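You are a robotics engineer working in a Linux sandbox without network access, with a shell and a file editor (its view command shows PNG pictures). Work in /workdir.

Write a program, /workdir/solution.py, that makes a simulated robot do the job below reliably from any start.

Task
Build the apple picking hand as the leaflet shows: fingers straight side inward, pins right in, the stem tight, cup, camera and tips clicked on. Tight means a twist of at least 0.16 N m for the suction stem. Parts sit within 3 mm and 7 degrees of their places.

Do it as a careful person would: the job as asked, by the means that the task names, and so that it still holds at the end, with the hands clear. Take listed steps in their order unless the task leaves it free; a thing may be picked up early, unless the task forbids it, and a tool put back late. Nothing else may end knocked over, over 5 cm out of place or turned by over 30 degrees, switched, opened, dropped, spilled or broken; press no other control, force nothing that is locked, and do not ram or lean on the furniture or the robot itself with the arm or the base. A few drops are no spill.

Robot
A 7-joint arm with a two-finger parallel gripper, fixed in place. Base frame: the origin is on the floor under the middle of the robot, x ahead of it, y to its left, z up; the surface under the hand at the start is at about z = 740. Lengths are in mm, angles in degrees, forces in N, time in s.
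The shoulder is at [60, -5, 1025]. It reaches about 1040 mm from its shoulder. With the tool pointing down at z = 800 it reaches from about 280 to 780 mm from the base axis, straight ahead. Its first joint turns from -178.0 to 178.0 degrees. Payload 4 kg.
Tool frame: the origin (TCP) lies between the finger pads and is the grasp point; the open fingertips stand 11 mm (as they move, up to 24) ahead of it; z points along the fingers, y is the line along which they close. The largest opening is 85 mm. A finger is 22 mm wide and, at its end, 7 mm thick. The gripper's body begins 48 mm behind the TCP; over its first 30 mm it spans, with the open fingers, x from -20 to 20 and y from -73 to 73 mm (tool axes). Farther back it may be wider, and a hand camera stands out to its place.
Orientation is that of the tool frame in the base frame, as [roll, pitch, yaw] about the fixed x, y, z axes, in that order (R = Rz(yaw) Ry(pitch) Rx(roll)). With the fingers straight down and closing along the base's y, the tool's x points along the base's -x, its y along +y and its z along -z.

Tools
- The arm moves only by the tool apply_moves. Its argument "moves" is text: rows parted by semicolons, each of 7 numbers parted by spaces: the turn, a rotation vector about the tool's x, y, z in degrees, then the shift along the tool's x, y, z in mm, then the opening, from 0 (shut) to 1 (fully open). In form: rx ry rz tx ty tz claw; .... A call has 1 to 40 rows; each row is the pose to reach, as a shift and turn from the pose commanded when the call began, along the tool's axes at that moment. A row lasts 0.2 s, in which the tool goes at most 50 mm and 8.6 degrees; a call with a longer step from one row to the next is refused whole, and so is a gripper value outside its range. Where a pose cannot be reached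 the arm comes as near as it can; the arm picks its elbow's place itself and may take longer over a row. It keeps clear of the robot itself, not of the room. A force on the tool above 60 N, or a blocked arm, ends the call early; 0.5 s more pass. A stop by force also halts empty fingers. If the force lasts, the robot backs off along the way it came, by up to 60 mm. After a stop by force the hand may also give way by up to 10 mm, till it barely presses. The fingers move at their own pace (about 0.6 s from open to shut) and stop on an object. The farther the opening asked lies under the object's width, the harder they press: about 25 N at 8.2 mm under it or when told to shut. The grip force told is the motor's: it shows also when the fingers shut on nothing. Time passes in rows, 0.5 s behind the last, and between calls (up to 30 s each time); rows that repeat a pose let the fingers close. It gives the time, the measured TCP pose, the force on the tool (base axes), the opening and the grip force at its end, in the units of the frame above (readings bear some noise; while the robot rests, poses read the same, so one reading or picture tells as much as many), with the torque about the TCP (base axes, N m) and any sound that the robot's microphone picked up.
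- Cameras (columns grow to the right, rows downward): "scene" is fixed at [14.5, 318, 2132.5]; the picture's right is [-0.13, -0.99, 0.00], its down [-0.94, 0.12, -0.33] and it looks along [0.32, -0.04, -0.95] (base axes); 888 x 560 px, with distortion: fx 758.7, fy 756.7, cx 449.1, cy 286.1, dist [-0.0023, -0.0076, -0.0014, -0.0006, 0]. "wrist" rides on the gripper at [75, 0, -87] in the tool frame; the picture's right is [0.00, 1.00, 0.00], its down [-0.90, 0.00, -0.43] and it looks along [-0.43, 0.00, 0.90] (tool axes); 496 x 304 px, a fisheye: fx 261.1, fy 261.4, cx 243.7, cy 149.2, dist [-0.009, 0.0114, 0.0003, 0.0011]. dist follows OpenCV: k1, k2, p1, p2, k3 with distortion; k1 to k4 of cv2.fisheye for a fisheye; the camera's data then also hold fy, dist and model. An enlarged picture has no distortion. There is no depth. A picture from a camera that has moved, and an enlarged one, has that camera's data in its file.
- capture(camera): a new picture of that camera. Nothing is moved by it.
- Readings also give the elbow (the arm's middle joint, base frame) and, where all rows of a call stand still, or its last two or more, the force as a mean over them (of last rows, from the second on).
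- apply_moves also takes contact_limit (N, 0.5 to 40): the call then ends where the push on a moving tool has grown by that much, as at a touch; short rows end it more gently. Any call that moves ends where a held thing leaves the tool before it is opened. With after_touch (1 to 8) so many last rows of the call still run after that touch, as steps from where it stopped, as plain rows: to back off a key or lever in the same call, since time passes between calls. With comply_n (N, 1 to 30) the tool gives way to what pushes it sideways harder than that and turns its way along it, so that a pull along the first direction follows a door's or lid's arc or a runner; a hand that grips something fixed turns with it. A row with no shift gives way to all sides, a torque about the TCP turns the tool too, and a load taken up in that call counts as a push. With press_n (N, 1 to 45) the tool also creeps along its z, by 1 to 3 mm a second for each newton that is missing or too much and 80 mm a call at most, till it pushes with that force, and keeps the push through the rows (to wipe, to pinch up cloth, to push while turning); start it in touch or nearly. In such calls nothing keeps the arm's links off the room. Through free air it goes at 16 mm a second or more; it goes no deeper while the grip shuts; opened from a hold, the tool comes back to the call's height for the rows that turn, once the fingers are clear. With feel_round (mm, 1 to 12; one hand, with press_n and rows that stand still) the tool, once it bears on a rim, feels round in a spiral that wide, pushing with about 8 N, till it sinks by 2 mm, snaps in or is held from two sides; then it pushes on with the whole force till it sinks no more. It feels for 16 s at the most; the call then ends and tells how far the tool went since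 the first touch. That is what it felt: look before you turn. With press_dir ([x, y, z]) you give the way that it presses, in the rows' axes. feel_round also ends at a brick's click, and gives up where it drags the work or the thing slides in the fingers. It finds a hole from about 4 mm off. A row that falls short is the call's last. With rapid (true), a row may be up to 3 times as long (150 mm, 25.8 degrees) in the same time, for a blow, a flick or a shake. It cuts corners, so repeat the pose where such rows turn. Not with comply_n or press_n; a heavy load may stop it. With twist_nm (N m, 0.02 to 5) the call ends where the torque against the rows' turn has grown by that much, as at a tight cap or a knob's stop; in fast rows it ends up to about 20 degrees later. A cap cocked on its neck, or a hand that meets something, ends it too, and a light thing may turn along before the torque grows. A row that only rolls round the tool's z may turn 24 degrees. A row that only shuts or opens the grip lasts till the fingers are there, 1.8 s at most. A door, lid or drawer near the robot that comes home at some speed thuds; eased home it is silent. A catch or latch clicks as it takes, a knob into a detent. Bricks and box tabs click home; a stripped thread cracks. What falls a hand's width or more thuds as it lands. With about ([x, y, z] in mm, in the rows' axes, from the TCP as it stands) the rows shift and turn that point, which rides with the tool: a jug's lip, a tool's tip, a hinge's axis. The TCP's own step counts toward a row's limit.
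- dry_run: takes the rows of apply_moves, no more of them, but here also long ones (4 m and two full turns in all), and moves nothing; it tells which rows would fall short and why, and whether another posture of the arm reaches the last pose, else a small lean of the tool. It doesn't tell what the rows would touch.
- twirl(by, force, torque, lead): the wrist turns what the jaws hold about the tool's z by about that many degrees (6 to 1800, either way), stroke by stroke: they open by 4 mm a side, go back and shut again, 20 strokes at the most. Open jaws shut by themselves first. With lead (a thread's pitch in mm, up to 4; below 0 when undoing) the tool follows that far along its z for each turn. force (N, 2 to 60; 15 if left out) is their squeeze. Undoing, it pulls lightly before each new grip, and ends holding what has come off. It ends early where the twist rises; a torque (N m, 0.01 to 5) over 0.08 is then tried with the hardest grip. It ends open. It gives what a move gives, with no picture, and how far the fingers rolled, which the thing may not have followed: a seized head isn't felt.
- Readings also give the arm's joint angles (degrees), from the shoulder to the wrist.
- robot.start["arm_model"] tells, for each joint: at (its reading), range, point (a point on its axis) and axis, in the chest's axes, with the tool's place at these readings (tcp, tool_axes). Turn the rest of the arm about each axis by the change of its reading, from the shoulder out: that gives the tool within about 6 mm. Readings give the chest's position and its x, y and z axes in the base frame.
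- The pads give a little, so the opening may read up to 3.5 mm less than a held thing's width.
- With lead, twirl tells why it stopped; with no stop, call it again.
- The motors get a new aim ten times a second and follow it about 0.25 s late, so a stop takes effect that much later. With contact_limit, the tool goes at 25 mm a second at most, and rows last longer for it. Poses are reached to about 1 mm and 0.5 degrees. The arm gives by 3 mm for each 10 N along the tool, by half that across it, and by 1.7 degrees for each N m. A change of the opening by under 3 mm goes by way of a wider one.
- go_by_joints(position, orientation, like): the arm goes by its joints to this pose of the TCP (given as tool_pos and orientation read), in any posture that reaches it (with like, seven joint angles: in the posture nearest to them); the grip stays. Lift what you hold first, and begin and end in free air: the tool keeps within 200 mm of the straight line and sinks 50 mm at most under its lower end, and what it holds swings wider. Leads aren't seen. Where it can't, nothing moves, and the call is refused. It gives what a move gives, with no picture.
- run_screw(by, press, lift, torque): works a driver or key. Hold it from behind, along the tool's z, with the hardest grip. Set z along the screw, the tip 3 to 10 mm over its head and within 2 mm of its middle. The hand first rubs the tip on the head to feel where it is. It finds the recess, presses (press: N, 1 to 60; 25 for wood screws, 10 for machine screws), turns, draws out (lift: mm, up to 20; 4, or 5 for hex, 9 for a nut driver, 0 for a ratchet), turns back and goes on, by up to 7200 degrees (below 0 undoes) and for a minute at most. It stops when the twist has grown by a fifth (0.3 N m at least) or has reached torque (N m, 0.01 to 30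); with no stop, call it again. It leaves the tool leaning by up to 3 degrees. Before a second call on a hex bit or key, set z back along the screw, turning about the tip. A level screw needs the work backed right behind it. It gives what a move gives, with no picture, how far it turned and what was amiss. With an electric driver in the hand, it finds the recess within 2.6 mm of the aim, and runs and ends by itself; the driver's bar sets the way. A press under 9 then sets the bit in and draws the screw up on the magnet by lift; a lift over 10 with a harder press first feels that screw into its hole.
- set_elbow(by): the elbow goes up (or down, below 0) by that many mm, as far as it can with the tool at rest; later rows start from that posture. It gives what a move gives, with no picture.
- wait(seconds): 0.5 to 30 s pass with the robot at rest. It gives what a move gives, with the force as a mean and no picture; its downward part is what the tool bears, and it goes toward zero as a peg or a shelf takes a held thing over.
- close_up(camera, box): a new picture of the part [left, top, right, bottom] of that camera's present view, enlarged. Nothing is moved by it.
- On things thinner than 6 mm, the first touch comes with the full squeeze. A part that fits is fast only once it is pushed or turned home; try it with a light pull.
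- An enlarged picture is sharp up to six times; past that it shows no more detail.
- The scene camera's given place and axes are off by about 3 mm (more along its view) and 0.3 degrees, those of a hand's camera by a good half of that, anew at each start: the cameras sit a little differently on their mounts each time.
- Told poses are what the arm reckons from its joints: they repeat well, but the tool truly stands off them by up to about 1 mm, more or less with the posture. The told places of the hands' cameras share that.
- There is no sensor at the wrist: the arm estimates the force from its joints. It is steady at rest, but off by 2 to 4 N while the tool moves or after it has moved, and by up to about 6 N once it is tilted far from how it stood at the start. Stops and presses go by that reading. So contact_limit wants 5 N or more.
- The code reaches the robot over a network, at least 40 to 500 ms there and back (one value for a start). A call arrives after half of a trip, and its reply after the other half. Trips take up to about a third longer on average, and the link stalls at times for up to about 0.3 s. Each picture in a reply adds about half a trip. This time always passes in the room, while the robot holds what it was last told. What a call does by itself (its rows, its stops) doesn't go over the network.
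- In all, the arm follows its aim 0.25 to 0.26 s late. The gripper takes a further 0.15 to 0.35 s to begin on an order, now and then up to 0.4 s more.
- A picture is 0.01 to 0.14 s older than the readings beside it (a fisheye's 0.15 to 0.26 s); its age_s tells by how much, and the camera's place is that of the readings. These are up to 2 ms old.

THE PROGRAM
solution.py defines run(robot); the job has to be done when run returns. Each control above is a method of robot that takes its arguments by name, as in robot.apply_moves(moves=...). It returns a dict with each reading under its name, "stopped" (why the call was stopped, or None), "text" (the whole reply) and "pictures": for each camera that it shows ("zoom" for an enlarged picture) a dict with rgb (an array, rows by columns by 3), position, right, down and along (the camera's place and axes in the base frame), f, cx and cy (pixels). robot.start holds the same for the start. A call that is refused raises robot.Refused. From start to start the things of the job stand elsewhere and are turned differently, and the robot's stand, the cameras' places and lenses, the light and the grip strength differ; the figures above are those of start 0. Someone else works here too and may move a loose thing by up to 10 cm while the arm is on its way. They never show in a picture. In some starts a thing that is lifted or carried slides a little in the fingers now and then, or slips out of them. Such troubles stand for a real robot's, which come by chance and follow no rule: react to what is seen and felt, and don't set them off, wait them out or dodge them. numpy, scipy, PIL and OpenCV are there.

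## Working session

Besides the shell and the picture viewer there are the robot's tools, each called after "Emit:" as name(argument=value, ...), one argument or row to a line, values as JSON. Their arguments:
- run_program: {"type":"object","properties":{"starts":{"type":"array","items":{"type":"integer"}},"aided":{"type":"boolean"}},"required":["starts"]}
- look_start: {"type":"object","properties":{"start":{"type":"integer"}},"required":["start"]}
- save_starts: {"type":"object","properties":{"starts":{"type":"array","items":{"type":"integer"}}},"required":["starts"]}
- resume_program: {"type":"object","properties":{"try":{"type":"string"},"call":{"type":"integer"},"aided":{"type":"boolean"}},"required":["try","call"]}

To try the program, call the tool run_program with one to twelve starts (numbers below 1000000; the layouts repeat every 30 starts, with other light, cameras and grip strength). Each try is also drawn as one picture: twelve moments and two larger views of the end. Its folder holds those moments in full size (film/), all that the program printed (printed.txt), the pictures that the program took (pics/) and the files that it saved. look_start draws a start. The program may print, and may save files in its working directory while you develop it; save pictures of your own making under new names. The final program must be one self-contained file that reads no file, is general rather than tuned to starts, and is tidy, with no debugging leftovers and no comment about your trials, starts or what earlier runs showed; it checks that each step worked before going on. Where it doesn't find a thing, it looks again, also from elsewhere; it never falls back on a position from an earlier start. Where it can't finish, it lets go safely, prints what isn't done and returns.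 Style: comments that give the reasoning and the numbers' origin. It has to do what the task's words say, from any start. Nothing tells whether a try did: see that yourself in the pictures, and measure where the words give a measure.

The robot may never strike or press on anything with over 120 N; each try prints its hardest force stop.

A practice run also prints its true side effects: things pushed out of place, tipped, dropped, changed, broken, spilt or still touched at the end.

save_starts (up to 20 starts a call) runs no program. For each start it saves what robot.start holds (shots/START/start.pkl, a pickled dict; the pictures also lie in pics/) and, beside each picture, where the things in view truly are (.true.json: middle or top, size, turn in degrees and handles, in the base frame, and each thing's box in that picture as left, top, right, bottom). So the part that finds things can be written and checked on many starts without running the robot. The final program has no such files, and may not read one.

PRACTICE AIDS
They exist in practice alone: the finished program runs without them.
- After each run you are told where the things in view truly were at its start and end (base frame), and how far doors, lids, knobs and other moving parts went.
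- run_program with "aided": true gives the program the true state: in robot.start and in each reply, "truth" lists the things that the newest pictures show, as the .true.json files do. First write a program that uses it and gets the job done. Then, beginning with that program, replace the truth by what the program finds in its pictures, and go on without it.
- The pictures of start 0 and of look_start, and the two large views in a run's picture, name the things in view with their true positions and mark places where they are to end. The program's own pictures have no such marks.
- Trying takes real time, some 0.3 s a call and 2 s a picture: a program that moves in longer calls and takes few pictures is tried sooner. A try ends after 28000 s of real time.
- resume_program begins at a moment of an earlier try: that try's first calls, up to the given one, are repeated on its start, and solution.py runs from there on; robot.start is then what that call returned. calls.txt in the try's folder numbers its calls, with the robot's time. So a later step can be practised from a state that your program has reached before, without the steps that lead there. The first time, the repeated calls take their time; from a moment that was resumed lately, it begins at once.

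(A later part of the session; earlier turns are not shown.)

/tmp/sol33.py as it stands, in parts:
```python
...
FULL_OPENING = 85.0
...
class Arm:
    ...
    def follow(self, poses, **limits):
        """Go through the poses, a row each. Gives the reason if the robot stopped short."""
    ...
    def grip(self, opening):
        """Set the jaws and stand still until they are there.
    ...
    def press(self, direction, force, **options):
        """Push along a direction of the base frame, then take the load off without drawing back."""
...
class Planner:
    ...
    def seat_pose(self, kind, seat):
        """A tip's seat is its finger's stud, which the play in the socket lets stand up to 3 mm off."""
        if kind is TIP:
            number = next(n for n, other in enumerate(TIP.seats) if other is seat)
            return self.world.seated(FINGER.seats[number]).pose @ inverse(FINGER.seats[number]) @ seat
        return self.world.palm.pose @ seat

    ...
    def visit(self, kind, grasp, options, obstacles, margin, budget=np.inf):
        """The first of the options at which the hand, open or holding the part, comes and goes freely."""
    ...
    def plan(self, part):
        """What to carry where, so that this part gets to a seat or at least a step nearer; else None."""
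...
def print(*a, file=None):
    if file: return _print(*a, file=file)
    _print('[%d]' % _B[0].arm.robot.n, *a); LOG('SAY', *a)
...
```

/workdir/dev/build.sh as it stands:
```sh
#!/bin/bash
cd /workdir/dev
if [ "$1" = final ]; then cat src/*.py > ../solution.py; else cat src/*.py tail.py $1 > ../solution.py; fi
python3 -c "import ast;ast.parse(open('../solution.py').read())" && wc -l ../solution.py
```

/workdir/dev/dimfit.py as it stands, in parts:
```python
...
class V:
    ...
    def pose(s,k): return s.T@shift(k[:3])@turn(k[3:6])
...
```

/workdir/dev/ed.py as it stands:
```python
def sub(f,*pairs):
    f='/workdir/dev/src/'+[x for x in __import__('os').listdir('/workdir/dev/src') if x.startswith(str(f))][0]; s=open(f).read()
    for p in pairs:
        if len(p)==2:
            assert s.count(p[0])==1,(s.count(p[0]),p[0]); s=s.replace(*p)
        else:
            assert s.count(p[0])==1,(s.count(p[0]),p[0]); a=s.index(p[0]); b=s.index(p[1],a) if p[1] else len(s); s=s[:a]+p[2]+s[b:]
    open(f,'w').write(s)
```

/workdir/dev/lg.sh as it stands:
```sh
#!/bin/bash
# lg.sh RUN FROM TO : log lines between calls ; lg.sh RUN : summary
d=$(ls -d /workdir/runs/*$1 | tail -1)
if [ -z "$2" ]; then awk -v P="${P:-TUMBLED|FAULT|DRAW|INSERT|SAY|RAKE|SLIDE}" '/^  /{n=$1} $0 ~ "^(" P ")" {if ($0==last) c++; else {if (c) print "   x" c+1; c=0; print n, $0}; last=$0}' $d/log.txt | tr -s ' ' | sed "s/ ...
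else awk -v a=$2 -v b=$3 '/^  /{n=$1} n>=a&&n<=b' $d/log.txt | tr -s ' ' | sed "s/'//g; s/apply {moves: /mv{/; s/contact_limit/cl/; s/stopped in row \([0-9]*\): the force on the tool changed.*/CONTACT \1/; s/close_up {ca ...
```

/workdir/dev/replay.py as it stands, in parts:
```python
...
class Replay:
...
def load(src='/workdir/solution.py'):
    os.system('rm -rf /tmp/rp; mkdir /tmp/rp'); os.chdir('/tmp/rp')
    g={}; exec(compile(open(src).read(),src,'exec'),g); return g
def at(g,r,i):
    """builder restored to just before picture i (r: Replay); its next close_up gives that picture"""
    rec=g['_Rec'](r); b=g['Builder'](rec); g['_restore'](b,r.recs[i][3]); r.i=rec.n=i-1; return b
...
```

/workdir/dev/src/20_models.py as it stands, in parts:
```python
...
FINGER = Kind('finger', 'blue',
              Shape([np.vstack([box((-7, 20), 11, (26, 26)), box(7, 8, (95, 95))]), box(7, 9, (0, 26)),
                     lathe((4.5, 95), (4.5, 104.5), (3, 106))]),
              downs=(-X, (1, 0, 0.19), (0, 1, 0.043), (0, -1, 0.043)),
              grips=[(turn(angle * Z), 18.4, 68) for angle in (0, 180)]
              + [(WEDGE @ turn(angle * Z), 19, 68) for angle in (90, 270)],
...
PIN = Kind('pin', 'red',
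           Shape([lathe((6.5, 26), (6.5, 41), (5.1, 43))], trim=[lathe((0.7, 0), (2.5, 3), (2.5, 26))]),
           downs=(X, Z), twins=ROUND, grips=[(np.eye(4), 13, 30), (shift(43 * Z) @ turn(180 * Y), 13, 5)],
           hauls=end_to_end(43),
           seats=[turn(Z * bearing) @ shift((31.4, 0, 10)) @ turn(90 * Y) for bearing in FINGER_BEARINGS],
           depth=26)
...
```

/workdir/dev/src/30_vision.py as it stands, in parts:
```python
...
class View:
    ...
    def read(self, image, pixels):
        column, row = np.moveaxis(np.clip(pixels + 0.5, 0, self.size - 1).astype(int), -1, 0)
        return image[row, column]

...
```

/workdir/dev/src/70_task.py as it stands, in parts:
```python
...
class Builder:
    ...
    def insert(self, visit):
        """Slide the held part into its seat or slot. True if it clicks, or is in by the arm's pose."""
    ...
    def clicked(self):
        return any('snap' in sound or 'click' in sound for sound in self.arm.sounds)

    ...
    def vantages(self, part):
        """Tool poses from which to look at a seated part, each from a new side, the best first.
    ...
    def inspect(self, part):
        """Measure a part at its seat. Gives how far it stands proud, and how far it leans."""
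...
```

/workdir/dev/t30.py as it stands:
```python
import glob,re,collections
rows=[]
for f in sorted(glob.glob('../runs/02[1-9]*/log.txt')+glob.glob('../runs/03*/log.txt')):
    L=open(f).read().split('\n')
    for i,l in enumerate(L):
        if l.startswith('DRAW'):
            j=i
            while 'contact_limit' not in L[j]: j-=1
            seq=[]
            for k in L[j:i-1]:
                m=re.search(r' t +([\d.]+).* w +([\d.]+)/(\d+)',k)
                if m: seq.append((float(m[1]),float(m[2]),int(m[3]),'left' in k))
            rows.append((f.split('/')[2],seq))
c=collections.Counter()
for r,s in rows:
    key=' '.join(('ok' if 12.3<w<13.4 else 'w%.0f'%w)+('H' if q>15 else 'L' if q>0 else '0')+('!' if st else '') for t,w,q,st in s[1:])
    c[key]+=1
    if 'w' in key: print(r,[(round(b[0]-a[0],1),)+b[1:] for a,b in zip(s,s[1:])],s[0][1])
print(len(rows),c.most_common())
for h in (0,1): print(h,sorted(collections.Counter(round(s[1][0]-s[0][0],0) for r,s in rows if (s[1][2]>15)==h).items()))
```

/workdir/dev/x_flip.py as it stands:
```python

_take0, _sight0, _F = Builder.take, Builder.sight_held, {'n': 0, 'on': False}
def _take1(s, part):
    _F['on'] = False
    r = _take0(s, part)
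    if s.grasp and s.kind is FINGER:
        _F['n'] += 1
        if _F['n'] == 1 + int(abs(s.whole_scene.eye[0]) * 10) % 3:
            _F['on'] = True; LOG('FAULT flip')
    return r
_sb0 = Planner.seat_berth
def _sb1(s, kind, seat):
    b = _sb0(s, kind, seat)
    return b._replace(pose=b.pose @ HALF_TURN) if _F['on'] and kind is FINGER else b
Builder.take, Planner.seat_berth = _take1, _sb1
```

```bash
cd /workdir/dev; python3 - <<'E'
from ed import sub
sub(50,("        width = self.width\n        stopped = self.follow(poses, **(limits","            self.knocked = self.knocked or",
"""        stopped = self.follow(poses, **(limits or ({'contact_limit': 15} if self.knocked else {})))
        if stopped:
"""),
("    def grip(self, opening):\n","    def press(self, direction",
'''    def grip(self, opening):
        self.opening = float(np.clip(opening, 0, FULL_OPENING))
        for _ in range(3):      # now and then the gripper begins so late that the call is over
            self.follow([self.aim])
            if abs(self.width - self.opening) < 1.5 or (self.width > self.opening and self.squeeze > 0.6):
                break

    def pinch(self, width):
        """Hold a part lightly: 1.5 mm under its width gives about 4 N.

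        A first light grip on a part may squeeze hard or open again by itself, so it is taken anew.
        """
        self.grip(width - 1.5)
        for _ in range(3):
            self.grip(width + 8)
            self.opening = width - 1.5
            if not self.follow([self.aim] * 8) and 0.6 < self.squeeze < 10:
                break

'''))
sub(70,("        arm.grip(PIN.grips[0][1] - 1.5)\n","        arm.pinch(PIN.grips[0][1])\n"))
E
./build.sh x_flip.py; python3 - <<'E'
import sys; sys.path.insert(0,'/workdir/dev')
import replay as R, numpy as np
g=R.load(); r=R.Replay('031_start85'); b=R.at(g,r,148); w=b.world
p=[t for t in w.things if t.kind is g['FINGER'] and t.seat is not None][0]
print([(t[:3,3].round(),round(g['roll_of'](t))) for t in list(b.vantages(p))[:3]], round(g['roll_of'](b.arm.pose)))
b.vantages=lambda p:[b.arm.pose]
try: print(b.inspect(p))
except g['Trouble'] as e: print(e)
p.pose=b.planner.seat_pose(p.kind,p.kind.seats[0] if p.seat is None else p.seat)@g['HALF_TURN']; p.seat=None
pl=b.planner.plan(p); print(pl.visit.exit,round(g['roll_of'](pl.visit.tool)),pl.goal.pose[:3,3],p.pose[:3,3])
E
```

```text
2415 ../solution.py
[(array([624., 150., 964.]), 90), (array([624., 150., 964.]), 0), (array([624., 150., 964.]), 135)] 45
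the finger stands the wrong way round
[array([ 0.,  0., 33.])] 45 [624.1   70.11 791.03] [623.9  149.79 791.03]
```

Emit:
run_program(
  starts=[85,51,59,89,91,92,94,96,97,113],
)

```text
start 85: the program ran to its end; ended at 753 s after 344 calls; force stops 0; side effects: none; picture: runs/033_start85/film.png
truly, at the start (base frame, mm): picker finger middle [641.0, 399.0, 805.0], turned -84.0 degrees; locking pin middle [616.0, 16.0, 774.0], turned -86.0 degrees; picker finger middle [647.0, 350.0, 805.0], turned -84.0 degrees; locking pin middle [620.0, -34.0, 774.0], turned -86.0 degrees; picker finger middle [652.0, 300.0, 805.0], turned -84.0 degrees; locking pin middle [624.0, -84.0, 774.0], turned -86.0 degrees; air filter middle [451.0, 162.0, 753.0], turned 90.0 degrees; finger tip middle [673.0, 208.0, 752.0], turned 62.0 degrees; finger tip middle [504.0, 304.0, 752.0], turned 169.0 degrees; finger tip middle [536.0, 363.0, 752.0], turned 13.0 degrees; suction stem middle [460.0, 119.0, 758.0], turned -173.0 degrees; suction cup middle [474.0, -27.0, 759.0], turned 13.0 degrees; camera module middle [532.0, -235.0, 757.0], turned -5.0 degrees; pin holder middle [615.0, -34.0, 762.0], turned -86.0 degrees
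truly, at the end (base frame, mm): picker finger middle [626.0, 155.0, 845.0], turned 60.0 degrees; locking pin middle [547.0, 111.0, 802.0], turned -90.0 degrees; picker finger middle [626.0, 65.0, 845.0], turned -60.0 degrees; locking pin middle [626.0, 64.0, 802.0], turned 30.0 degrees; picker finger middle [547.0, 110.0, 845.0], turned -180.0 degrees; locking pin middle [626.0, 157.0, 802.0], turned 151.0 degrees; finger tip middle [623.0, 150.0, 899.0], turned 49.0 degrees; finger tip middle [623.0, 70.0, 899.0], turned 168.0 degrees; finger tip middle [554.0, 110.0, 899.0], turned 14.0 degrees; suction stem middle [600.0, 110.0, 835.0], turned -166.0 degrees; suction cup middle [600.0, 110.0, 861.0], turned 13.0 degrees; camera module middle [645.0, 110.0, 811.0], turned 90.0 degrees; leaflet middle [840.0, 166.0, 873.0], turned -84.0 degrees; pin holder middle [615.0, -34.0, 762.0], turned -86.0 degrees; finger holder middle [646.0, 356.0, 754.0], turned -84.0 degrees
[131] Trying again, since the finger stands the wrong way round.
[322] Trying again, since the finger tip is no longer where it was.
[342] The hand is built.
[344] calls 344 sim 752.8 real 633

start 51: the program ran to its end; ended at 729 s after 335 calls; force stops 0; side effects: none; picture: runs/033_start51/film.png
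truly, at the start (base frame, mm): picker finger middle [638.0, 482.0, 805.0], turned -94.0 degrees; locking pin middle [585.0, 131.0, 774.0], turned -60.0 degrees; picker finger middle [634.0, 432.0, 805.0], turned -94.0 degrees; locking pin middle [610.0, 88.0, 774.0], turned -60.0 degrees; picker finger middle [631.0, 382.0, 805.0], turned -94.0 degrees; locking pin middle [635.0, 44.0, 774.0], turned -60.0 degrees; air filter middle [373.0, -92.0, 753.0], turned -26.0 degrees; finger tip middle [534.0, 435.0, 752.0], turned 46.0 degrees; finger tip middle [462.0, 471.0, 752.0], turned -141.0 degrees; finger tip middle [407.0, 454.0, 752.0], turned -122.0 degrees; suction stem middle [425.0, 99.0, 758.0], turned -37.0 degrees; suction cup middle [451.0, -22.0, 759.0], turned 90.0 degrees; camera module middle [572.0, -85.0, 757.0], turned -94.0 degrees; camera holder middle [533.0, -88.0, 752.0], turned -106.0 degrees
truly, at the end (base frame, mm): picker finger middle [576.0, 305.0, 845.0], turned 60.0 degrees; locking pin middle [497.0, 260.0, 802.0], turned -90.0 degrees; picker finger middle [498.0, 260.0, 845.0], turned -180.0 degrees; picker finger middle [576.0, 215.0, 845.0], turned -60.0 degrees; locking pin middle [576.0, 306.0, 802.0], turned 152.0 degrees; finger tip middle [573.0, 220.0, 899.0], turned 46.0 degrees; finger tip middle [504.0, 260.0, 899.0], turned -139.0 degrees; finger tip middle [573.0, 300.0, 899.0], turned -121.0 degrees; suction cup middle [550.0, 260.0, 861.0], turned 91.0 degrees; camera module middle [595.0, 261.0, 811.0], turned -90.0 degrees; pin holder middle [605.0, 86.0, 762.0], turned -60.0 degrees; leaflet middle [812.0, 319.0, 873.0], turned -81.0 degrees; finger holder middle [635.0, 439.0, 754.0], turned -94.0 degrees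; camera holder middle [533.0, -88.0, 752.0], turned -106.0 degrees
[164] Trying again, since the finger stands the wrong way round.
[333] The hand is built.
[335] calls 335 sim 729.3 real 582

start 59: the program ran to its end; ended at 750 s after 349 calls; force stops 0; side effects: none; picture: runs/033_start59/film.png
truly, at the start (base frame, mm): picker finger middle [636.0, 324.0, 805.0], turned -68.0 degrees; locking pin middle [656.0, -29.0, 774.0], turned -82.0 degrees; picker finger middle [654.0, 277.0, 805.0], turned -68.0 degrees; locking pin middle [663.0, -79.0, 774.0], turned -82.0 degrees; picker finger middle [673.0, 231.0, 805.0], turned -68.0 degrees; locking pin middle [670.0, -128.0, 774.0], turned -82.0 degrees; air filter middle [380.0, 279.0, 753.0], turned -111.0 degrees; finger tip middle [458.0, 108.0, 752.0], turned -42.0 degrees; finger tip middle [424.0, 231.0, 752.0], turned -77.0 degrees; finger tip middle [581.0, 410.0, 752.0], turned -61.0 degrees; suction stem middle [477.0, 53.0, 758.0], turned 57.0 degrees; suction cup middle [417.0, -22.0, 759.0], turned -29.0 degrees; camera module middle [678.0, 76.0, 757.0], turned 131.0 degrees; camera holder middle [600.0, -220.0, 752.0], turned -90.0 degrees; pin holder middle [658.0, -80.0, 762.0], turned -82.0 degrees
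truly, at the end (base frame, mm): picker finger middle [626.0, 155.0, 845.0], turned 60.0 degrees; locking pin middle [547.0, 110.0, 802.0], turned -90.0 degrees; picker finger middle [547.0, 111.0, 845.0], turned -180.0 degrees; locking pin middle [627.0, 64.0, 802.0], turned 30.0 degrees; picker finger middle [626.0, 65.0, 845.0], turned -60.0 degrees; locking pin middle [626.0, 157.0, 802.0], turned 151.0 degrees; finger tip middle [623.0, 150.0, 899.0], turned -42.0 degrees; finger tip middle [623.0, 71.0, 899.0], turned -76.0 degrees; finger tip middle [554.0, 111.0, 899.0], turned -60.0 degrees; suction stem middle [600.0, 110.0, 835.0], turned 63.0 degrees; suction cup middle [600.0, 110.0, 861.0], turned -30.0 degrees; camera module middle [645.0, 111.0, 811.0], turned 90.0 degrees; finger holder middle [652.0, 283.0, 754.0], turned -68.0 degrees; pin holder middle [658.0, -79.0, 762.0], turned -82.0 degrees; leaflet middle [885.0, 100.0, 873.0], turned -82.0 degrees; camera holder middle [600.0, -220.0, 752.0], turned -90.0 degrees
[180] Trying again, since the finger stands the wrong way round.
[347] The hand is built.
[349] calls 349 sim 749.8 real 613

start 89: the program ran to its end; ended at 784 s after 364 calls; force stops 0; side effects: none; picture: runs/033_start89/film.png
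truly, at the start (base frame, mm): picker finger middle [636.0, 324.0, 805.0], turned -68.0 degrees; locking pin middle [656.0, -29.0, 774.0], turned -82.0 degrees; picker finger middle [654.0, 277.0, 805.0], turned -68.0 degrees; locking pin middle [663.0, -79.0, 774.0], turned -82.0 degrees; picker finger middle [673.0, 231.0, 805.0], turned -68.0 degrees; locking pin middle [670.0, -128.0, 774.0], turned -82.0 degrees; air filter middle [380.0, 279.0, 753.0], turned -111.0 degrees; finger tip middle [458.0, 108.0, 752.0], turned -42.0 degrees; finger tip middle [424.0, 231.0, 752.0], turned -77.0 degrees; finger tip middle [581.0, 410.0, 752.0], turned -61.0 degrees; suction stem middle [477.0, 53.0, 758.0], turned 57.0 degrees; suction cup middle [417.0, -22.0, 759.0], turned -29.0 degrees; camera module middle [678.0, 76.0, 757.0], turned 131.0 degrees; finger holder middle [652.0, 284.0, 754.0], turned -68.0 degrees; pin holder middle [658.0, -80.0, 762.0], turned -82.0 degrees; leaflet middle [885.0, 100.0, 873.0], turned -82.0 degrees
truly, at the end (base frame, mm): picker finger middle [547.0, 110.0, 845.0], turned -180.0 degrees; picker finger middle [626.0, 65.0, 845.0], turned -60.0 degrees; locking pin middle [547.0, 111.0, 802.0], turned -90.0 degrees; picker finger middle [626.0, 156.0, 845.0], turned 60.0 degrees; locking pin middle [626.0, 157.0, 802.0], turned 150.0 degrees; finger tip middle [554.0, 110.0, 899.0], turned -42.0 degrees; finger tip middle [623.0, 150.0, 899.0], turned -76.0 degrees; finger tip middle [623.0, 71.0, 899.0], turned -91.0 degrees; suction stem middle [600.0, 110.0, 835.0], turned 63.0 degrees; suction cup middle [600.0, 110.0, 861.0], turned -29.0 degrees; camera module middle [645.0, 111.0, 811.0], turned 90.0 degrees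; pin holder middle [659.0, -81.0, 762.0], turned -82.0 degrees; leaflet middle [885.0, 100.0, 873.0], turned -82.0 degrees; finger holder middle [652.0, 283.0, 754.0], turned -68.0 degrees; camera holder middle [600.0, -220.0, 752.0], turned -90.0 degrees
[170] Trying again, since the finger stands the wrong way round.
[362] The hand is built.
[364] calls 364 sim 784.4 real 610

start 91: the program ran to its end; ended at 869 s after 395 calls; force stops 0; side effects: none; picture: runs/033_start91/film.png
truly, at the start (base frame, mm): picker finger middle [745.0, 477.0, 805.0], turned -121.0 degrees; locking pin middle [708.0, 101.0, 774.0], turned -90.0 degrees; picker finger middle [720.0, 434.0, 805.0], turned -121.0 degrees; locking pin middle [708.0, 51.0, 774.0], turned -90.0 degrees; picker finger middle [694.0, 391.0, 805.0], turned -121.0 degrees; locking pin middle [708.0, 1.0, 774.0], turned -90.0 degrees; air filter middle [588.0, -69.0, 753.0], turned 170.0 degrees; finger tip middle [561.0, 212.0, 752.0], turned 62.0 degrees; finger tip middle [436.0, 259.0, 752.0], turned 105.0 degrees; finger tip middle [588.0, 458.0, 752.0], turned -95.0 degrees; suction stem middle [480.0, 128.0, 758.0], turned -105.0 degrees; suction cup middle [558.0, 65.0, 759.0], turned -101.0 degrees; camera module middle [767.0, 106.0, 757.0], turned -29.0 degrees
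truly, at the end (base frame, mm): picker finger middle [598.0, 210.0, 845.0], turned -180.0 degrees; locking pin middle [677.0, 256.0, 802.0], turned 149.0 degrees; picker finger middle [676.0, 165.0, 845.0], turned -60.0 degrees; picker finger middle [676.0, 256.0, 845.0], turned 60.0 degrees; locking pin middle [597.0, 211.0, 802.0], turned -90.0 degrees; finger tip middle [673.0, 250.0, 899.0], turned 62.0 degrees; finger tip middle [673.0, 170.0, 899.0], turned 105.0 degrees; finger tip middle [604.0, 210.0, 899.0], turned -126.0 degrees; suction stem middle [650.0, 210.0, 835.0], turned -100.0 degrees; suction cup middle [650.0, 210.0, 861.0], turned -101.0 degrees; camera module middle [695.0, 210.0, 812.0], turned 90.0 degrees; pin holder middle [703.0, 51.0, 762.0], turned -90.0 degrees; leaflet middle [914.0, 210.0, 873.0], turned -91.0 degrees; finger holder middle [723.0, 440.0, 754.0], turned -121.0 degrees; camera holder middle [650.0, -120.0, 752.0], turned -90.0 degrees
[33] Trying again, since the suction stem is no longer where it was.
[178] Trying again, since the finger stands the wrong way round.
[393] The hand is built.
[395] calls 395 sim 868.8 real 668

start 92: the program ran to its end; ended at 856 s after 329 calls; force stops 0; side effects: none; picture: runs/033_start92/film.png
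truly, at the start (base frame, mm): picker finger middle [602.0, 525.0, 805.0], turned -91.0 degrees; locking pin middle [635.0, 120.0, 774.0], turned -95.0 degrees; picker finger middle [601.0, 475.0, 805.0], turned -91.0 degrees; locking pin middle [631.0, 70.0, 774.0], turned -95.0 degrees; picker finger middle [600.0, 425.0, 805.0], turned -91.0 degrees; locking pin middle [628.0, 20.0, 774.0], turned -95.0 degrees; air filter middle [662.0, 267.0, 753.0], turned 174.0 degrees; finger tip middle [482.0, 255.0, 752.0], turned 5.0 degrees; finger tip middle [424.0, 339.0, 752.0], turned 79.0 degrees; finger tip middle [541.0, 563.0, 752.0], turned -104.0 degrees; suction stem middle [525.0, 131.0, 758.0], turned 95.0 degrees; suction cup middle [376.0, -8.0, 759.0], turned 108.0 degrees; camera module middle [462.0, 75.0, 757.0], turned -109.0 degrees
truly, at the end (base frame, mm): picker finger middle [626.0, 256.0, 845.0], turned 60.0 degrees; locking pin middle [627.0, 256.0, 802.0], turned 148.0 degrees; picker finger middle [626.0, 164.0, 845.0], turned -60.0 degrees; locking pin middle [627.0, 164.0, 802.0], turned 30.0 degrees; picker finger middle [547.0, 210.0, 845.0], turned 180.0 degrees; locking pin middle [547.0, 210.0, 802.0], turned -90.0 degrees; finger tip middle [554.0, 210.0, 899.0], turned 4.0 degrees; finger tip middle [623.0, 170.0, 899.0], turned 77.0 degrees; finger tip middle [623.0, 250.0, 899.0], turned -104.0 degrees; suction stem middle [600.0, 210.0, 835.0], turned 98.0 degrees; suction cup middle [600.0, 210.0, 861.0], turned 107.0 degrees; camera module middle [645.0, 210.0, 811.0], turned -90.0 degrees; leaflet middle [828.0, 317.0, 873.0], turned -87.0 degrees; pin holder middle [627.0, 71.0, 762.0], turned -94.0 degrees; finger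 holder middle [601.0, 481.0, 754.0], turned -91.0 degrees
[119] Trying again, since the finger stands the wrong way round.
[327] The hand is built.
[329] calls 329 sim 855.5 real 637

start 94: the program ran to its end; ended at 758 s after 353 calls; force stops 0; side effects: none; picture: runs/033_start94/film.png
truly, at the start (base frame, mm): picker finger middle [699.0, 395.0, 805.0], turned -86.0 degrees; locking pin middle [724.0, 68.0, 774.0], turned -117.0 degrees; picker finger middle [702.0, 345.0, 805.0], turned -86.0 degrees; locking pin middle [702.0, 23.0, 774.0], turned -117.0 degrees; picker finger middle [706.0, 296.0, 805.0], turned -86.0 degrees; locking pin middle [679.0, -21.0, 774.0], turned -117.0 degrees; air filter middle [578.0, 137.0, 753.0], turned -164.0 degrees; finger tip middle [613.0, 290.0, 752.0], turned -177.0 degrees; finger tip middle [586.0, 338.0, 752.0], turned -164.0 degrees; finger tip middle [550.0, 517.0, 752.0], turned 90.0 degrees; suction stem middle [506.0, 185.0, 758.0], turned 79.0 degrees; suction cup middle [464.0, 6.0, 759.0], turned 85.0 degrees; camera module middle [754.0, -137.0, 757.0], turned -14.0 degrees; camera holder middle [650.0, -120.0, 752.0], turned -90.0 degrees; pin holder middle [697.0, 25.0, 762.0], turned -117.0 degrees
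truly, at the end (base frame, mm): picker finger middle [597.0, 210.0, 845.0], turned -180.0 degrees; locking pin middle [677.0, 256.0, 802.0], turned 150.0 degrees; picker finger middle [676.0, 165.0, 845.0], turned -60.0 degrees; picker finger middle [676.0, 256.0, 845.0], turned 60.0 degrees; locking pin middle [597.0, 211.0, 802.0], turned -90.0 degrees; finger tip middle [604.0, 210.0, 899.0], turned -178.0 degrees; finger tip middle [673.0, 171.0, 899.0], turned -164.0 degrees; finger tip middle [673.0, 250.0, 899.0], turned 60.0 degrees; suction stem middle [650.0, 210.0, 835.0], turned 83.0 degrees; suction cup middle [650.0, 210.0, 861.0], turned 85.0 degrees; camera module middle [695.0, 211.0, 811.0], turned 90.0 degrees; finger holder middle [702.0, 352.0, 754.0], turned -86.0 degrees; leaflet middle [881.0, 171.0, 873.0], turned -92.0 degrees; pin holder middle [697.0, 25.0, 762.0], turned -117.0 degrees
[123] Trying again, since the finger stands the wrong way round.
[351] The hand is built.
[353] calls 353 sim 757.8 real 598

start 96: the program ran to its end; ended at 773 s after 330 calls; force stops 0; side effects: none; picture: runs/033_start96/film.png
truly, at the start (base frame, mm): picker finger middle [647.0, 421.0, 805.0], turned -109.0 degrees; locking pin middle [564.0, 69.0, 774.0], turned -54.0 degrees; picker finger middle [630.0, 373.0, 805.0], turned -109.0 degrees; locking pin middle [594.0, 29.0, 774.0], turned -54.0 degrees; picker finger middle [614.0, 326.0, 805.0], turned -109.0 degrees; locking pin middle [623.0, -11.0, 774.0], turned -54.0 degrees; air filter middle [417.0, 193.0, 753.0], turned 91.0 degrees; finger tip middle [401.0, 307.0, 752.0], turned -35.0 degrees; finger tip middle [521.0, 355.0, 752.0], turned 19.0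 degrees; finger tip middle [515.0, 417.0, 752.0], turned 26.0 degrees; suction stem middle [407.0, 76.0, 758.0], turned 88.0 degrees; suction cup middle [346.0, -78.0, 759.0], turned 46.0 degrees; camera module middle [615.0, -160.0, 757.0], turned -133.0 degrees
truly, at the end (base frame, mm): picker finger middle [577.0, 205.0, 845.0], turned 60.0 degrees; locking pin middle [497.0, 160.0, 802.0], turned -90.0 degrees; picker finger middle [498.0, 160.0, 845.0], turned 180.0 degrees; picker finger middle [576.0, 115.0, 845.0], turned -60.0 degrees; locking pin middle [576.0, 206.0, 802.0], turned 152.0 degrees; finger tip middle [573.0, 200.0, 899.0], turned -35.0 degrees; finger tip middle [573.0, 120.0, 899.0], turned 19.0 degrees; finger tip middle [504.0, 160.0, 899.0], turned 26.0 degrees; suction stem middle [550.0, 160.0, 835.0], turned 93.0 degrees; suction cup middle [550.0, 160.0, 861.0], turned 46.0 degrees; camera module middle [595.0, 160.0, 811.0], turned -90.0 degrees; pin holder middle [589.0, 26.0, 762.0], turned -54.0 degrees; finger holder middle [633.0, 380.0, 754.0], turned -109.0 degrees; leaflet middle [831.0, 211.0, 873.0], turned -99.0 degrees; camera holder middle [550.0, -170.0, 752.0], turned -90.0 degrees
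[163] Trying again, since the finger stands the wrong way round.
[328] The hand is built.
[330] calls 330 sim 773.3 real 595

start 97: the program ran to its end; ended at 740 s after 354 calls; force stops 0; side effects: none; picture: runs/033_start97/film.png
truly, at the start (base frame, mm): picker finger middle [716.0, 243.0, 805.0], turned -65.0 degrees; locking pin middle [695.0, -101.0, 774.0], turned -84.0 degrees; picker finger middle [738.0, 198.0, 805.0], turned -65.0 degrees; locking pin middle [701.0, -151.0, 774.0], turned -84.0 degrees; picker finger middle [759.0, 153.0, 805.0], turned -65.0 degrees; locking pin middle [706.0, -201.0, 774.0], turned -84.0 degrees; air filter middle [661.0, -18.0, 753.0], turned -83.0 degrees; finger tip middle [570.0, 223.0, 752.0], turned 123.0 degrees; finger tip middle [508.0, 119.0, 752.0], turned -90.0 degrees; finger tip middle [573.0, 150.0, 752.0], turned -47.0 degrees; suction stem middle [738.0, 28.0, 758.0], turned -90.0 degrees; suction cup middle [615.0, -120.0, 759.0], turned -80.0 degrees; camera module middle [549.0, -34.0, 757.0], turned 43.0 degrees
truly, at the end (base frame, mm): picker finger middle [676.0, 15.0, 845.0], turned -60.0 degrees; locking pin middle [597.0, 61.0, 802.0], turned -90.0 degrees; picker finger middle [676.0, 106.0, 845.0], turned 60.0 degrees; locking pin middle [677.0, 14.0, 802.0], turned 31.0 degrees; picker finger middle [598.0, 60.0, 845.0], turned -180.0 degrees; locking pin middle [677.0, 107.0, 802.0], turned 151.0 degrees; finger tip middle [673.0, 21.0, 899.0], turned 124.0 degrees; finger tip middle [604.0, 60.0, 899.0], turned -90.0 degrees; finger tip middle [673.0, 100.0, 899.0], turned -47.0 degrees; suction stem middle [650.0, 60.0, 835.0], turned -78.0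 degrees; suction cup middle [650.0, 60.0, 861.0], turned -50.0 degrees; camera module middle [695.0, 60.0, 811.0], turned 90.0 degrees; leaflet middle [924.0, 55.0, 873.0], turned -93.0 degrees; pin holder middle [696.0, -152.0, 762.0], turned -84.0 degrees; finger holder middle [735.0, 204.0, 754.0], turned -65.0 degrees; camera holder middle [650.0, -270.0, 752.0], turned -90.0 degrees
[122] Trying again, since the finger did not go in.
[160] Trying again, since the finger stands the wrong way round.
[352] The hand is built.
[354] calls 354 sim 740.2 real 600

start 113: the program ran to its end; ended at 995 s after 412 calls; force stops 0; side effects: none; picture: runs/033_start113/film.png
truly, at the start (base frame, mm): picker finger middle [806.0, -206.0, 805.0], turned -127.0 degrees; locking pin middle [608.0, -449.0, 774.0], turned -156.0 degrees; picker finger middle [775.0, -246.0, 805.0], turned -127.0 degrees; locking pin middle [562.0, -469.0, 774.0], turned -156.0 degrees; picker finger middle [745.0, -286.0, 805.0], turned -127.0 degrees; locking pin middle [517.0, -489.0, 774.0], turned -156.0 degrees; air filter middle [621.0, -192.0, 753.0], turned -140.0 degrees; finger tip middle [512.0, -196.0, 752.0], turned -120.0 degrees; finger tip middle [664.0, -262.0, 752.0], turned -129.0 degrees; finger tip middle [583.0, -109.0, 752.0], turned -73.0 degrees; suction stem middle [477.0, -347.0, 758.0], turned 97.0 degrees; suction cup middle [459.0, -589.0, 759.0], turned 134.0 degrees; camera module middle [284.0, -532.0, 757.0], turned -22.0 degrees
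truly, at the end (base frame, mm): picker finger middle [535.0, -310.0, 845.0], turned 135.0 degrees; locking pin middle [624.0, -332.0, 802.0], turned 103.0 degrees; picker finger middle [624.0, -333.0, 845.0], turned 15.0 degrees; locking pin middle [559.0, -398.0, 802.0], turned -20.0 degrees; picker finger middle [559.0, -397.0, 845.0], turned -105.0 degrees; locking pin middle [535.0, -309.0, 802.0], turned -135.0 degrees; finger tip middle [540.0, -314.0, 899.0], turned -120.0 degrees; finger tip middle [617.0, -335.0, 899.0], turned -129.0 degrees; finger tip middle [561.0, -391.0, 899.0], turned -74.0 degrees; suction stem middle [573.0, -346.0, 835.0], turned 100.0 degrees; suction cup middle [573.0, -346.0, 861.0], turned 135.0 degrees; camera module middle [605.0, -378.0, 811.0], turned 45.0 degrees; pin holder middle [559.0, -469.0, 762.0], turned -156.0 degrees; leaflet middle [805.0, -478.0, 873.0], turned -131.0 degrees; finger holder middle [779.0, -241.0, 754.0], turned -127.0 degrees
[36] Trying again, since the suction stem is no longer where it was.
[180] Trying again, since the finger stands the wrong way round.
[410] The hand is built.
[412] calls 412 sim 994.6 real 756
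```

```bash
cd /workdir/runs; for d in 033*; do echo $d $(grep -E "^INSPECT finger [^t]|^FAULT" $d/log.txt | sed 's/INSPECT finger//; s/match//' | tr -s ' \n' ' '); done; cd ../dev; sed -i "s#glob.glob('../runs/02\[1-9\]\*/log.txt')+glob.glob('../runs/03\*/log.txt')#glob.glob('../runs/03[3-9]*/log.txt')#" t30.py; python3 t30.py | tail -3 | head -1
```

```text
033_start113 [0.29 0.32] 0.91 [-2.02 0.54] 0.98 FAULT flip None 0.94 [-1.04 0.3 ] 0.88 [-1.43 0.31] 0.86 [-1.72 0.47] 0.99
033_start51 [-0.33 0.13] 0.87 [-1.6 0.42] 0.94 FAULT flip None 0.83 [-1.65 0.05] 0.84
033_start59 [-2.01 0.27] 0.96 [-1.32 0.49] 0.93 FAULT flip None 0.93 [-1.43 0.19] 0.90
033_start85 FAULT flip None 0.93 [-1. 0.6] 0.84 [0.85 0.05] 0.82 [0. 0.4] 0.89
033_start89 [-2.17 0.59] 0.96 FAULT flip None 0.88 [0.17 0.3 ] 0.90 [-2.07 0.9 ] 0.94
033_start91 [-1.68 0.71] 0.96 [-1.52 0.41] 0.91 FAULT flip None 0.93 [-1.12 0.39] 0.95 [-1.25 0.46] 0.89
033_start92 FAULT flip None 0.91 [-1.76 0.26] 0.96 [-1.26 0.25] 0.87 [-0.54 0.31] 0.92
033_start94 FAULT flip None 0.77 [-1.37 0.13] 0.97 [-1.65 0.14] 0.94 [-2.35 0.18] 0.88 [-0.59 0.14] 0.94
033_start96 [-1.67 0.42] 0.87 [-2. 0.24] 0.97 FAULT flip None 0.79 [-1.29 0.43] 0.83
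033_start97 [-1.72 0.36] 0.98 FAULT flip None 0.93 [-0.55 0.23] 0.88 [-0.84 0.27] 0.83
30 [('okL w210 okL okL okH', 13), ('okL w200 okL okL okH', 8), ('okL w220 okL okL okH', 5), ('okH w200 okH w200 okL okL okH', 2), ('okL w200 okH w200 okH w200 okL okH okH', 1), ('okL w200 okH w200 okL! w200 okL! okL okH', 1)]
```

```bash
cd /workdir/dev; cat > t35.py <<'E'
import glob,re,collections,numpy as np
A=[]
for f in sorted(glob.glob('../runs/02[1-9]*/log.txt')+glob.glob('../runs/03*/log.txt')):
    L=open(f).read().split('\n'); n=0
    for i,l in enumerate(L):
        if l.startswith('DRAW'):
            j=i; n+=1
            while 'contact_limit' not in L[j]: j-=1
            k=j
            while not L[k].startswith('PLAN'): k-=1
            seq=[(float(m[2]),int(m[3]),'left' in x,np.array(m[1].split(),float)) for x in L[j:i-2] if (m:=re.search(r'F \[([^]]*)\] +w +([\d.]+)/(\d+)',x.replace(',','')))]
            odd=any(s[1]>15 or s[2] for s in seq)
            m=re.search(r'tilt (\d+) roll (-?\d+) cost ([\d.]+) \S+ open (\d+) hold \[([^]]*)',L[k]); h=next((x for x in L[i:i+14] if x.startswith('HELD')),'')
            A.append((odd,f.split('/')[2],n,int(m[1]),int(m[2]),float(m[3]),int(m[4]),' '.join(m[5].split()),' '.join(l[5:].split()),np.linalg.norm(seq[1][3]-seq[0][3]).round(1)))
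for a in A:
    if a[0]: print(*a[1:])
c=collections.Counter((a[7],a[0]) for a in A)
for h in {a[7] for a in A}:
    if c[h,False]+c[h,True]>5: print(h,c[h,False],c[h,True])
print([np.percentile([a[9] for a in A if a[0]==o],[25,50,75]) for o in (False,True)])
E
python3 t35.py
```

```text
023_start180 3 12 -157 2.3 29 -47.44 0. 24.98 0. 100. 0. [-0.45 -0.16 -0.1 ] 0.91 0.4
023_start47 3 12 9 2.3 29 47.44 0. 24.98 -0. -100. -0. [-0.59 0.07 -0.18] 0.75 1.7
025_start48 2 23 -25 1.0 29 42.01 0. 33.43 -0. -110. -0. [-0.56 0.58 0.13] 0.86 1.3
026_start124 2 12 -29 2.3 29 47.44 0. 24.98 -0. -100. -0. [ 0.4 -0.57 -0.23] 0.77 0.3
026_start130 2 23 29 1.0 29 42.01 0. 33.43 -0. -110. -0. [-0.07 -0.21 -0.15] 0.87 0.4
026_start98 3 12 173 2.3 29 -47.44 0. 24.98 0. 100. 0. [-0.57 -0.02 -0.12] 0.87 0.7
027_start151 1 22 0 1.0 29 42.01 0. 33.43 -0. -110. -0. [-0.04 0.15 -0.05] 0.78 2.0
027_start154 2 12 -30 2.3 29 47.44 0. 24.98 -0. -100. -0. [-0.24 0.37 0.04] 0.85 1.4
027_start157 2 13 20 2.3 29 47.44 0. 24.98 -0. -100. -0. [-0.21 -0.36 -0.04] 0.72 0.3
030_start22 3 13 24 2.3 29 47.44 0. 24.98 -0. -100. -0. [-0.47 0.14 -0.2 ] 0.61 0.9
030_start50 3 12 29 2.3 29 47.44 0. 24.98 -0. -100. -0. [ 0.67 -0.14 0.58] 0.67 2.4
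030_start51 3 12 -152 2.3 29 -47.44 0. 24.98 0. 100. 0. [-0.31 0.08 -0.03] 0.90 0.2
030_start52 3 12 24 2.3 29 47.44 0. 24.98 -0. -100. -0. [ 0.04 -0.91 0.39] 0.72 0.5
030_start55 1 23 2 1.0 29 42.01 0. 33.43 -0. -110. -0. [-2.12 0.09 1.28] 0.83 0.4
031_start59 3 13 21 2.3 29 47.44 0. 24.98 -0. -100. -0. [-0.84 0.16 -0.53] 0.81 1.4
031_start81 2 23 22 1.0 29 42.01 0. 33.43 -0. -110. -0. [-0.58 -0.35 -0.14] 0.86 0.3
031_start81 3 12 -152 2.3 29 -47.44 0. 24.98 0. 100. 0. [-0.18 0.24 -0.08] 0.88 0.3
031_start83 3 32 -21 2.3 29 47.44 0. 24.98 -0. -100. -0. [ 0.17 -0.48 0.03] 0.71 0.2
031_start84 2 22 -16 1.0 29 42.01 0. 33.43 -0. -110. -0. [-2.5 -0.34 -0.04] 0.87 0.5
031_start86 3 12 -148 2.3 29 -47.44 0. 24.98 0. 100. 0. [-0.98 0.02 0.1 ] 0.86 0.4
031_start87 3 12 7 2.3 29 47.44 0. 24.98 -0. -100. -0. [-0.29 -0.19 -0.01] 0.85 0.2
033_start51 3 12 -151 2.3 29 -47.44 0. 24.98 0. 100. 0. [-0.59 0.56 -0.18] 0.88 0.5
033_start59 2 23 16 1.0 29 42.01 0. 33.43 -0. -110. -0. [-0.16 -0.33 -0.04] 0.78 0.1
033_start97 2 12 20 2.3 29 47.44 0. 24.98 -0. -100. -0. [0.13 0.34 0.1 ] 0.68 0.4
033_start97 3 12 25 2.3 29 47.44 0. 24.98 -0. -100. -0. [0.6 0.22 0.35] 0.64 0.4
-47.44 0. 24.98 0. 100. 0. 10 6
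39.19 0. 32.4 -0. -110. -0. 44 0
47.44 0. 24.98 -0. -100. -0. 37 12
-42.01 0. 33.43 0. 110. 0. 9 0
42.01 0. 33.43 -0. -110. -0. 111 7
[array([0.4, 0.6, 1. ]), array([0.3, 0.4, 0.9])]
```

```bash
cd /workdir/dev; python3 - <<'E'
from ed import sub
sub(50,("    def pinch(self, width):\n","    def press(self, direction",
'''    def pinch(self, width):
        """Hold a part lightly: 1.5 mm under its width gives about 4 N.

        With the part at the pads' edge, the gripper may squeeze hard or open again by itself.
        Then the grip is taken anew, and in the end a firm one has to do.
        """
        for _ in range(3):
            self.opening = width - 1.5
            if not self.follow([self.aim] * 10) and 0.6 < self.squeeze < 10:
                return
            self.grip(width + 8)
        self.grip(0)

'''))
E
./build.sh; W=150 ./lg.sh 033_start97 104 133 | grep -v "pic \|UPDATE"
```

```text
2401 ../solution.py
 104 mv{2} t 280.8 [717.0 242.3 908.9] F [-0.6 0.3 -1.4] w 34.0/0 
 105 mv{18} t 285.0 [711.1 255.9 895.5] F [-0.7 0.8 -0.8] w 34.0/0 
PLAN finger [713.97 248.58 751.49 0.02 -0.02 -64.69] tilt 6 roll 94 cost 0.0 3.1 open 34.4 hold [ 7.17 0. 93.36 -0. -174. -0. ] to palm
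 107 mv{2} t 287.5 [711.3 255.6 894.4] F [-0.9 1.1 -1.3] w 34.0/0 
 108 mv{11 cl: 9.0} t 290.2 [712.0 251.0 845.1] F [-0.8 0.7 -0.8] w 34.0/0 
 109 mv{2} t 291.8 [712.0 251.1 845.2] F [-0.7 0.8 -0.4] w 18.1/24 
 110 mv{6} t 293.5 [712.2 250.8 868.9] F [-2.1 0.9 -1.4] w 16.7/23 
PUT finger tilt 6 roll 117 at [671.46 21.68 885.13] open 34.4 palm
 111 mv{14} t 296.9 [671.2 21.8 978.1] F [-0.2 0.6 -0.9] w 16.7/22 
HELD finger moved [ 1.16 0.11 13.69 -0.29 0.14 -0. ] foot [ 1.34 0.5 13.67] match 0.81
PALM True [650.87 59.07 791.52 -0. -0. -0.05] seen 0.19 match 0.97
PUT finger tilt 6 roll 117 at [672.18 22.16 898.86] open 34.4 palm
 113 mv{2} t 303.7 [672.7 22.1 991.9] F [-0.6 1.4 -1.8] w 16.7/23 
HELD finger moved [-0. -0.01 0.01 -0.01 -0.02 -0.04] foot [-0.04 0.01 0.01] match 0.83
PALM True [651.09 58.57 791.53 -0. -0. 0.07] seen 0.18 match 0.90
PUT finger tilt 6 roll 117 at [672.49 21.71 898.88] open 34.4 palm
 115 mv{6} t 305.8 [672.2 22.0 931.4] F [0.1 1.6 -0.5] w 16.5/23 
 116 mv{3 cl: 9.0} t 307.0 [672.4 21.6 926.6] F [-0.3 1.8 0.0] w 16.5/23 
 117 mv{12 cl: 7.0} t 308.3 [672.7 22.1 924.8] F [-0.8 2.2 -1.3] w 16.5/23 CONTACT 4
 118 mv{8 press_n: 14.0} t 310.5 [673.5 22.0 903.4] F [-5.7 3.0 13.2] w 16.5/23 
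 119 mv{2} t 311.4 [673.3 22.0 903.5] F [-3.3 2.5 7.5] w 16.5/23 
 120 mv{8 press_n: 14.0 feel_round: 3} t 328.1 [675.2 23.4 903.0] F [-6.8 0.4 7.3] w 16.5/23 
 121 mv{2} t 329.1 [675.2 23.1 903.2] F [-4.0 0.4 4.3] w 16.5/23 
INSERT finger False []
 122 mv{5} t 330.7 [671.6 23.3 928.9] F [-0.3 2.5 -3.1] w 16.5/23 
SAY Trying again since the finger did not go in.
PUT finger tilt 6 roll 117 at [672.49 21.71 898.88] open 34.4 palm
 123 mv{6} t 332.4 [671.9 23.0 988.8] F [0.5 1.2 -2.1] w 16.5/22 
HELD finger moved [ 1.01 0. 0.41 1.64 0.67 -0.16] foot [ 2.06 -2.58 0.28] match 0.78
PALM True [650.91 58.81 791.53 -0. -0. -0.02] seen 0.19 match 0.96
PUT finger tilt 6 roll 117 at [672.17 21.01 899.37] open 34.4 palm
 125 mv{2} t 336.4 [671.9 21.2 992.4] F [0.2 1.0 -2.0] w 16.5/23 
HELD finger moved [ 0.1 -0. 0.05 0.03 -0.07 0.12] foot [ 0. -0.02 0.06] match 0.80
PALM True [651.49 58.71 791.53 -0. -0. 0.03] seen 0.18 match 0.97
PUT finger tilt 6 roll 118 at [672.84 20.83 899.44] open 34.4 palm
 127 mv{5} t 338.2 [673.0 20.9 932.3] F [-1.4 1.4 -2.1] w 16.5/23 
 128 mv{3 cl: 9.0} t 339.3 [672.6 20.8 926.3] F [-1.0 1.8 -1.2] w 16.5/23 
 129 mv{12 cl: 7.0} t 340.7 [672.9 21.5 925.2] F [-1.5 1.9 -1.2] w 16.5/23 CONTACT 4
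 130 mv{8 press_n: 14.0} t 342.8 [673.3 21.3 925.0] F [-4.8 2.1 13.0] w 16.5/23 
 131 mv{2} t 343.8 [673.1 21.3 924.9] F [-3.2 2.2 7.8] w 16.5/23 
 132 mv{8 press_n: 14.0 feel_round: 3} t 346.7 [672.3 22.2 902.9] F [-1.6 1.2 0.3] w 16.5/23 stopped in row 8: it sank and bears again or is held from
 133 mv{2} t 347.6 [672.2 22.3 902.9] F [-1.2 1.2 0.1] w 16.5/23 
INSERT finger True []
```

```bash
cd /workdir/dev; python3 - <<'E'
from ed import sub
sub(70,("""        if off @ axis > 3 and not self.clicked():
""","""        slack = 7 if kind is FINGER else 4      # seen end on, a finger's slide in the jaws is told only to 4 mm
        if off @ axis > slack - 1 and not self.clicked():
"""),("(off @ axis < 4 and","(off @ axis < slack and"))
E
cat x_drop.py; ./build.sh x_drop.py
```

```text
# dev: let go of parts on the way, to practise the recovery
_P = 0.4
_rng = None; _had = set(); _open = []
_travel = Builder.travel
def _travel2(s, goal):
    global _rng
    if _rng is None: _rng = np.random.default_rng(int(abs(s.arm.mount[0, 3]) * 1e4) + int(abs(s.whole_scene.eye[0]) * 100))
    if s.grasp:
        key = (s.kind.name, len(s.planner.free_seats(s.kind)))
        if key not in _had:
            _had.add(key)
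            if _rng.random() < _P:
                way = s.planner.route(goal, s.arm.width, [Body(s.kind.shape, s.grasp.hold)])
                k = int(_rng.integers(0, len(way)))
                if k > 8: s.arm.move(way[:k - 6]); way = way[k - 6:]; k = 6
                way = (way + [way[-1]] * 8)[:k + 8]
                _open[:] = [k, (s.grasp.width + 14) / 85]
                LOG('FAULT', s.kind.name, np.round(way[k][:3, 3]))
                s.arm.move(way); s.arm.grip(0); s.check_grip()
    _travel(s, goal)
Builder.travel = _travel2
_rows = Arm.rows
def _rows2(s, poses):
    r = _rows(s, poses).split(';')
    if _open:
        k, w = _open; _open.clear()
        for n in range(k, min(k + 4, len(r))): r[n] = r[n].rsplit(' ', 1)[0] + ' %.3f' % w
    return ';'.join(r)
Arm.rows = _rows2
_fa = Builder.fit_all
def _fa2(s, kind):
    if kind is TIP and s.planner.free_seats(FINGER) or kind is CUP and s.planner.free_seats(STEM): return
    try: _fa(s, kind)
    except Failure as e: _print('[%d] FAILED' % s.arm.robot.n, e); LOG('SAY FAILED', e); s.withdraw()
Builder.fit_all = _fa2
def print(*a, file=None):
    if file: return _print(*a, file=file)
    LOG('SAY', *a)
2441 ../solution.py
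```

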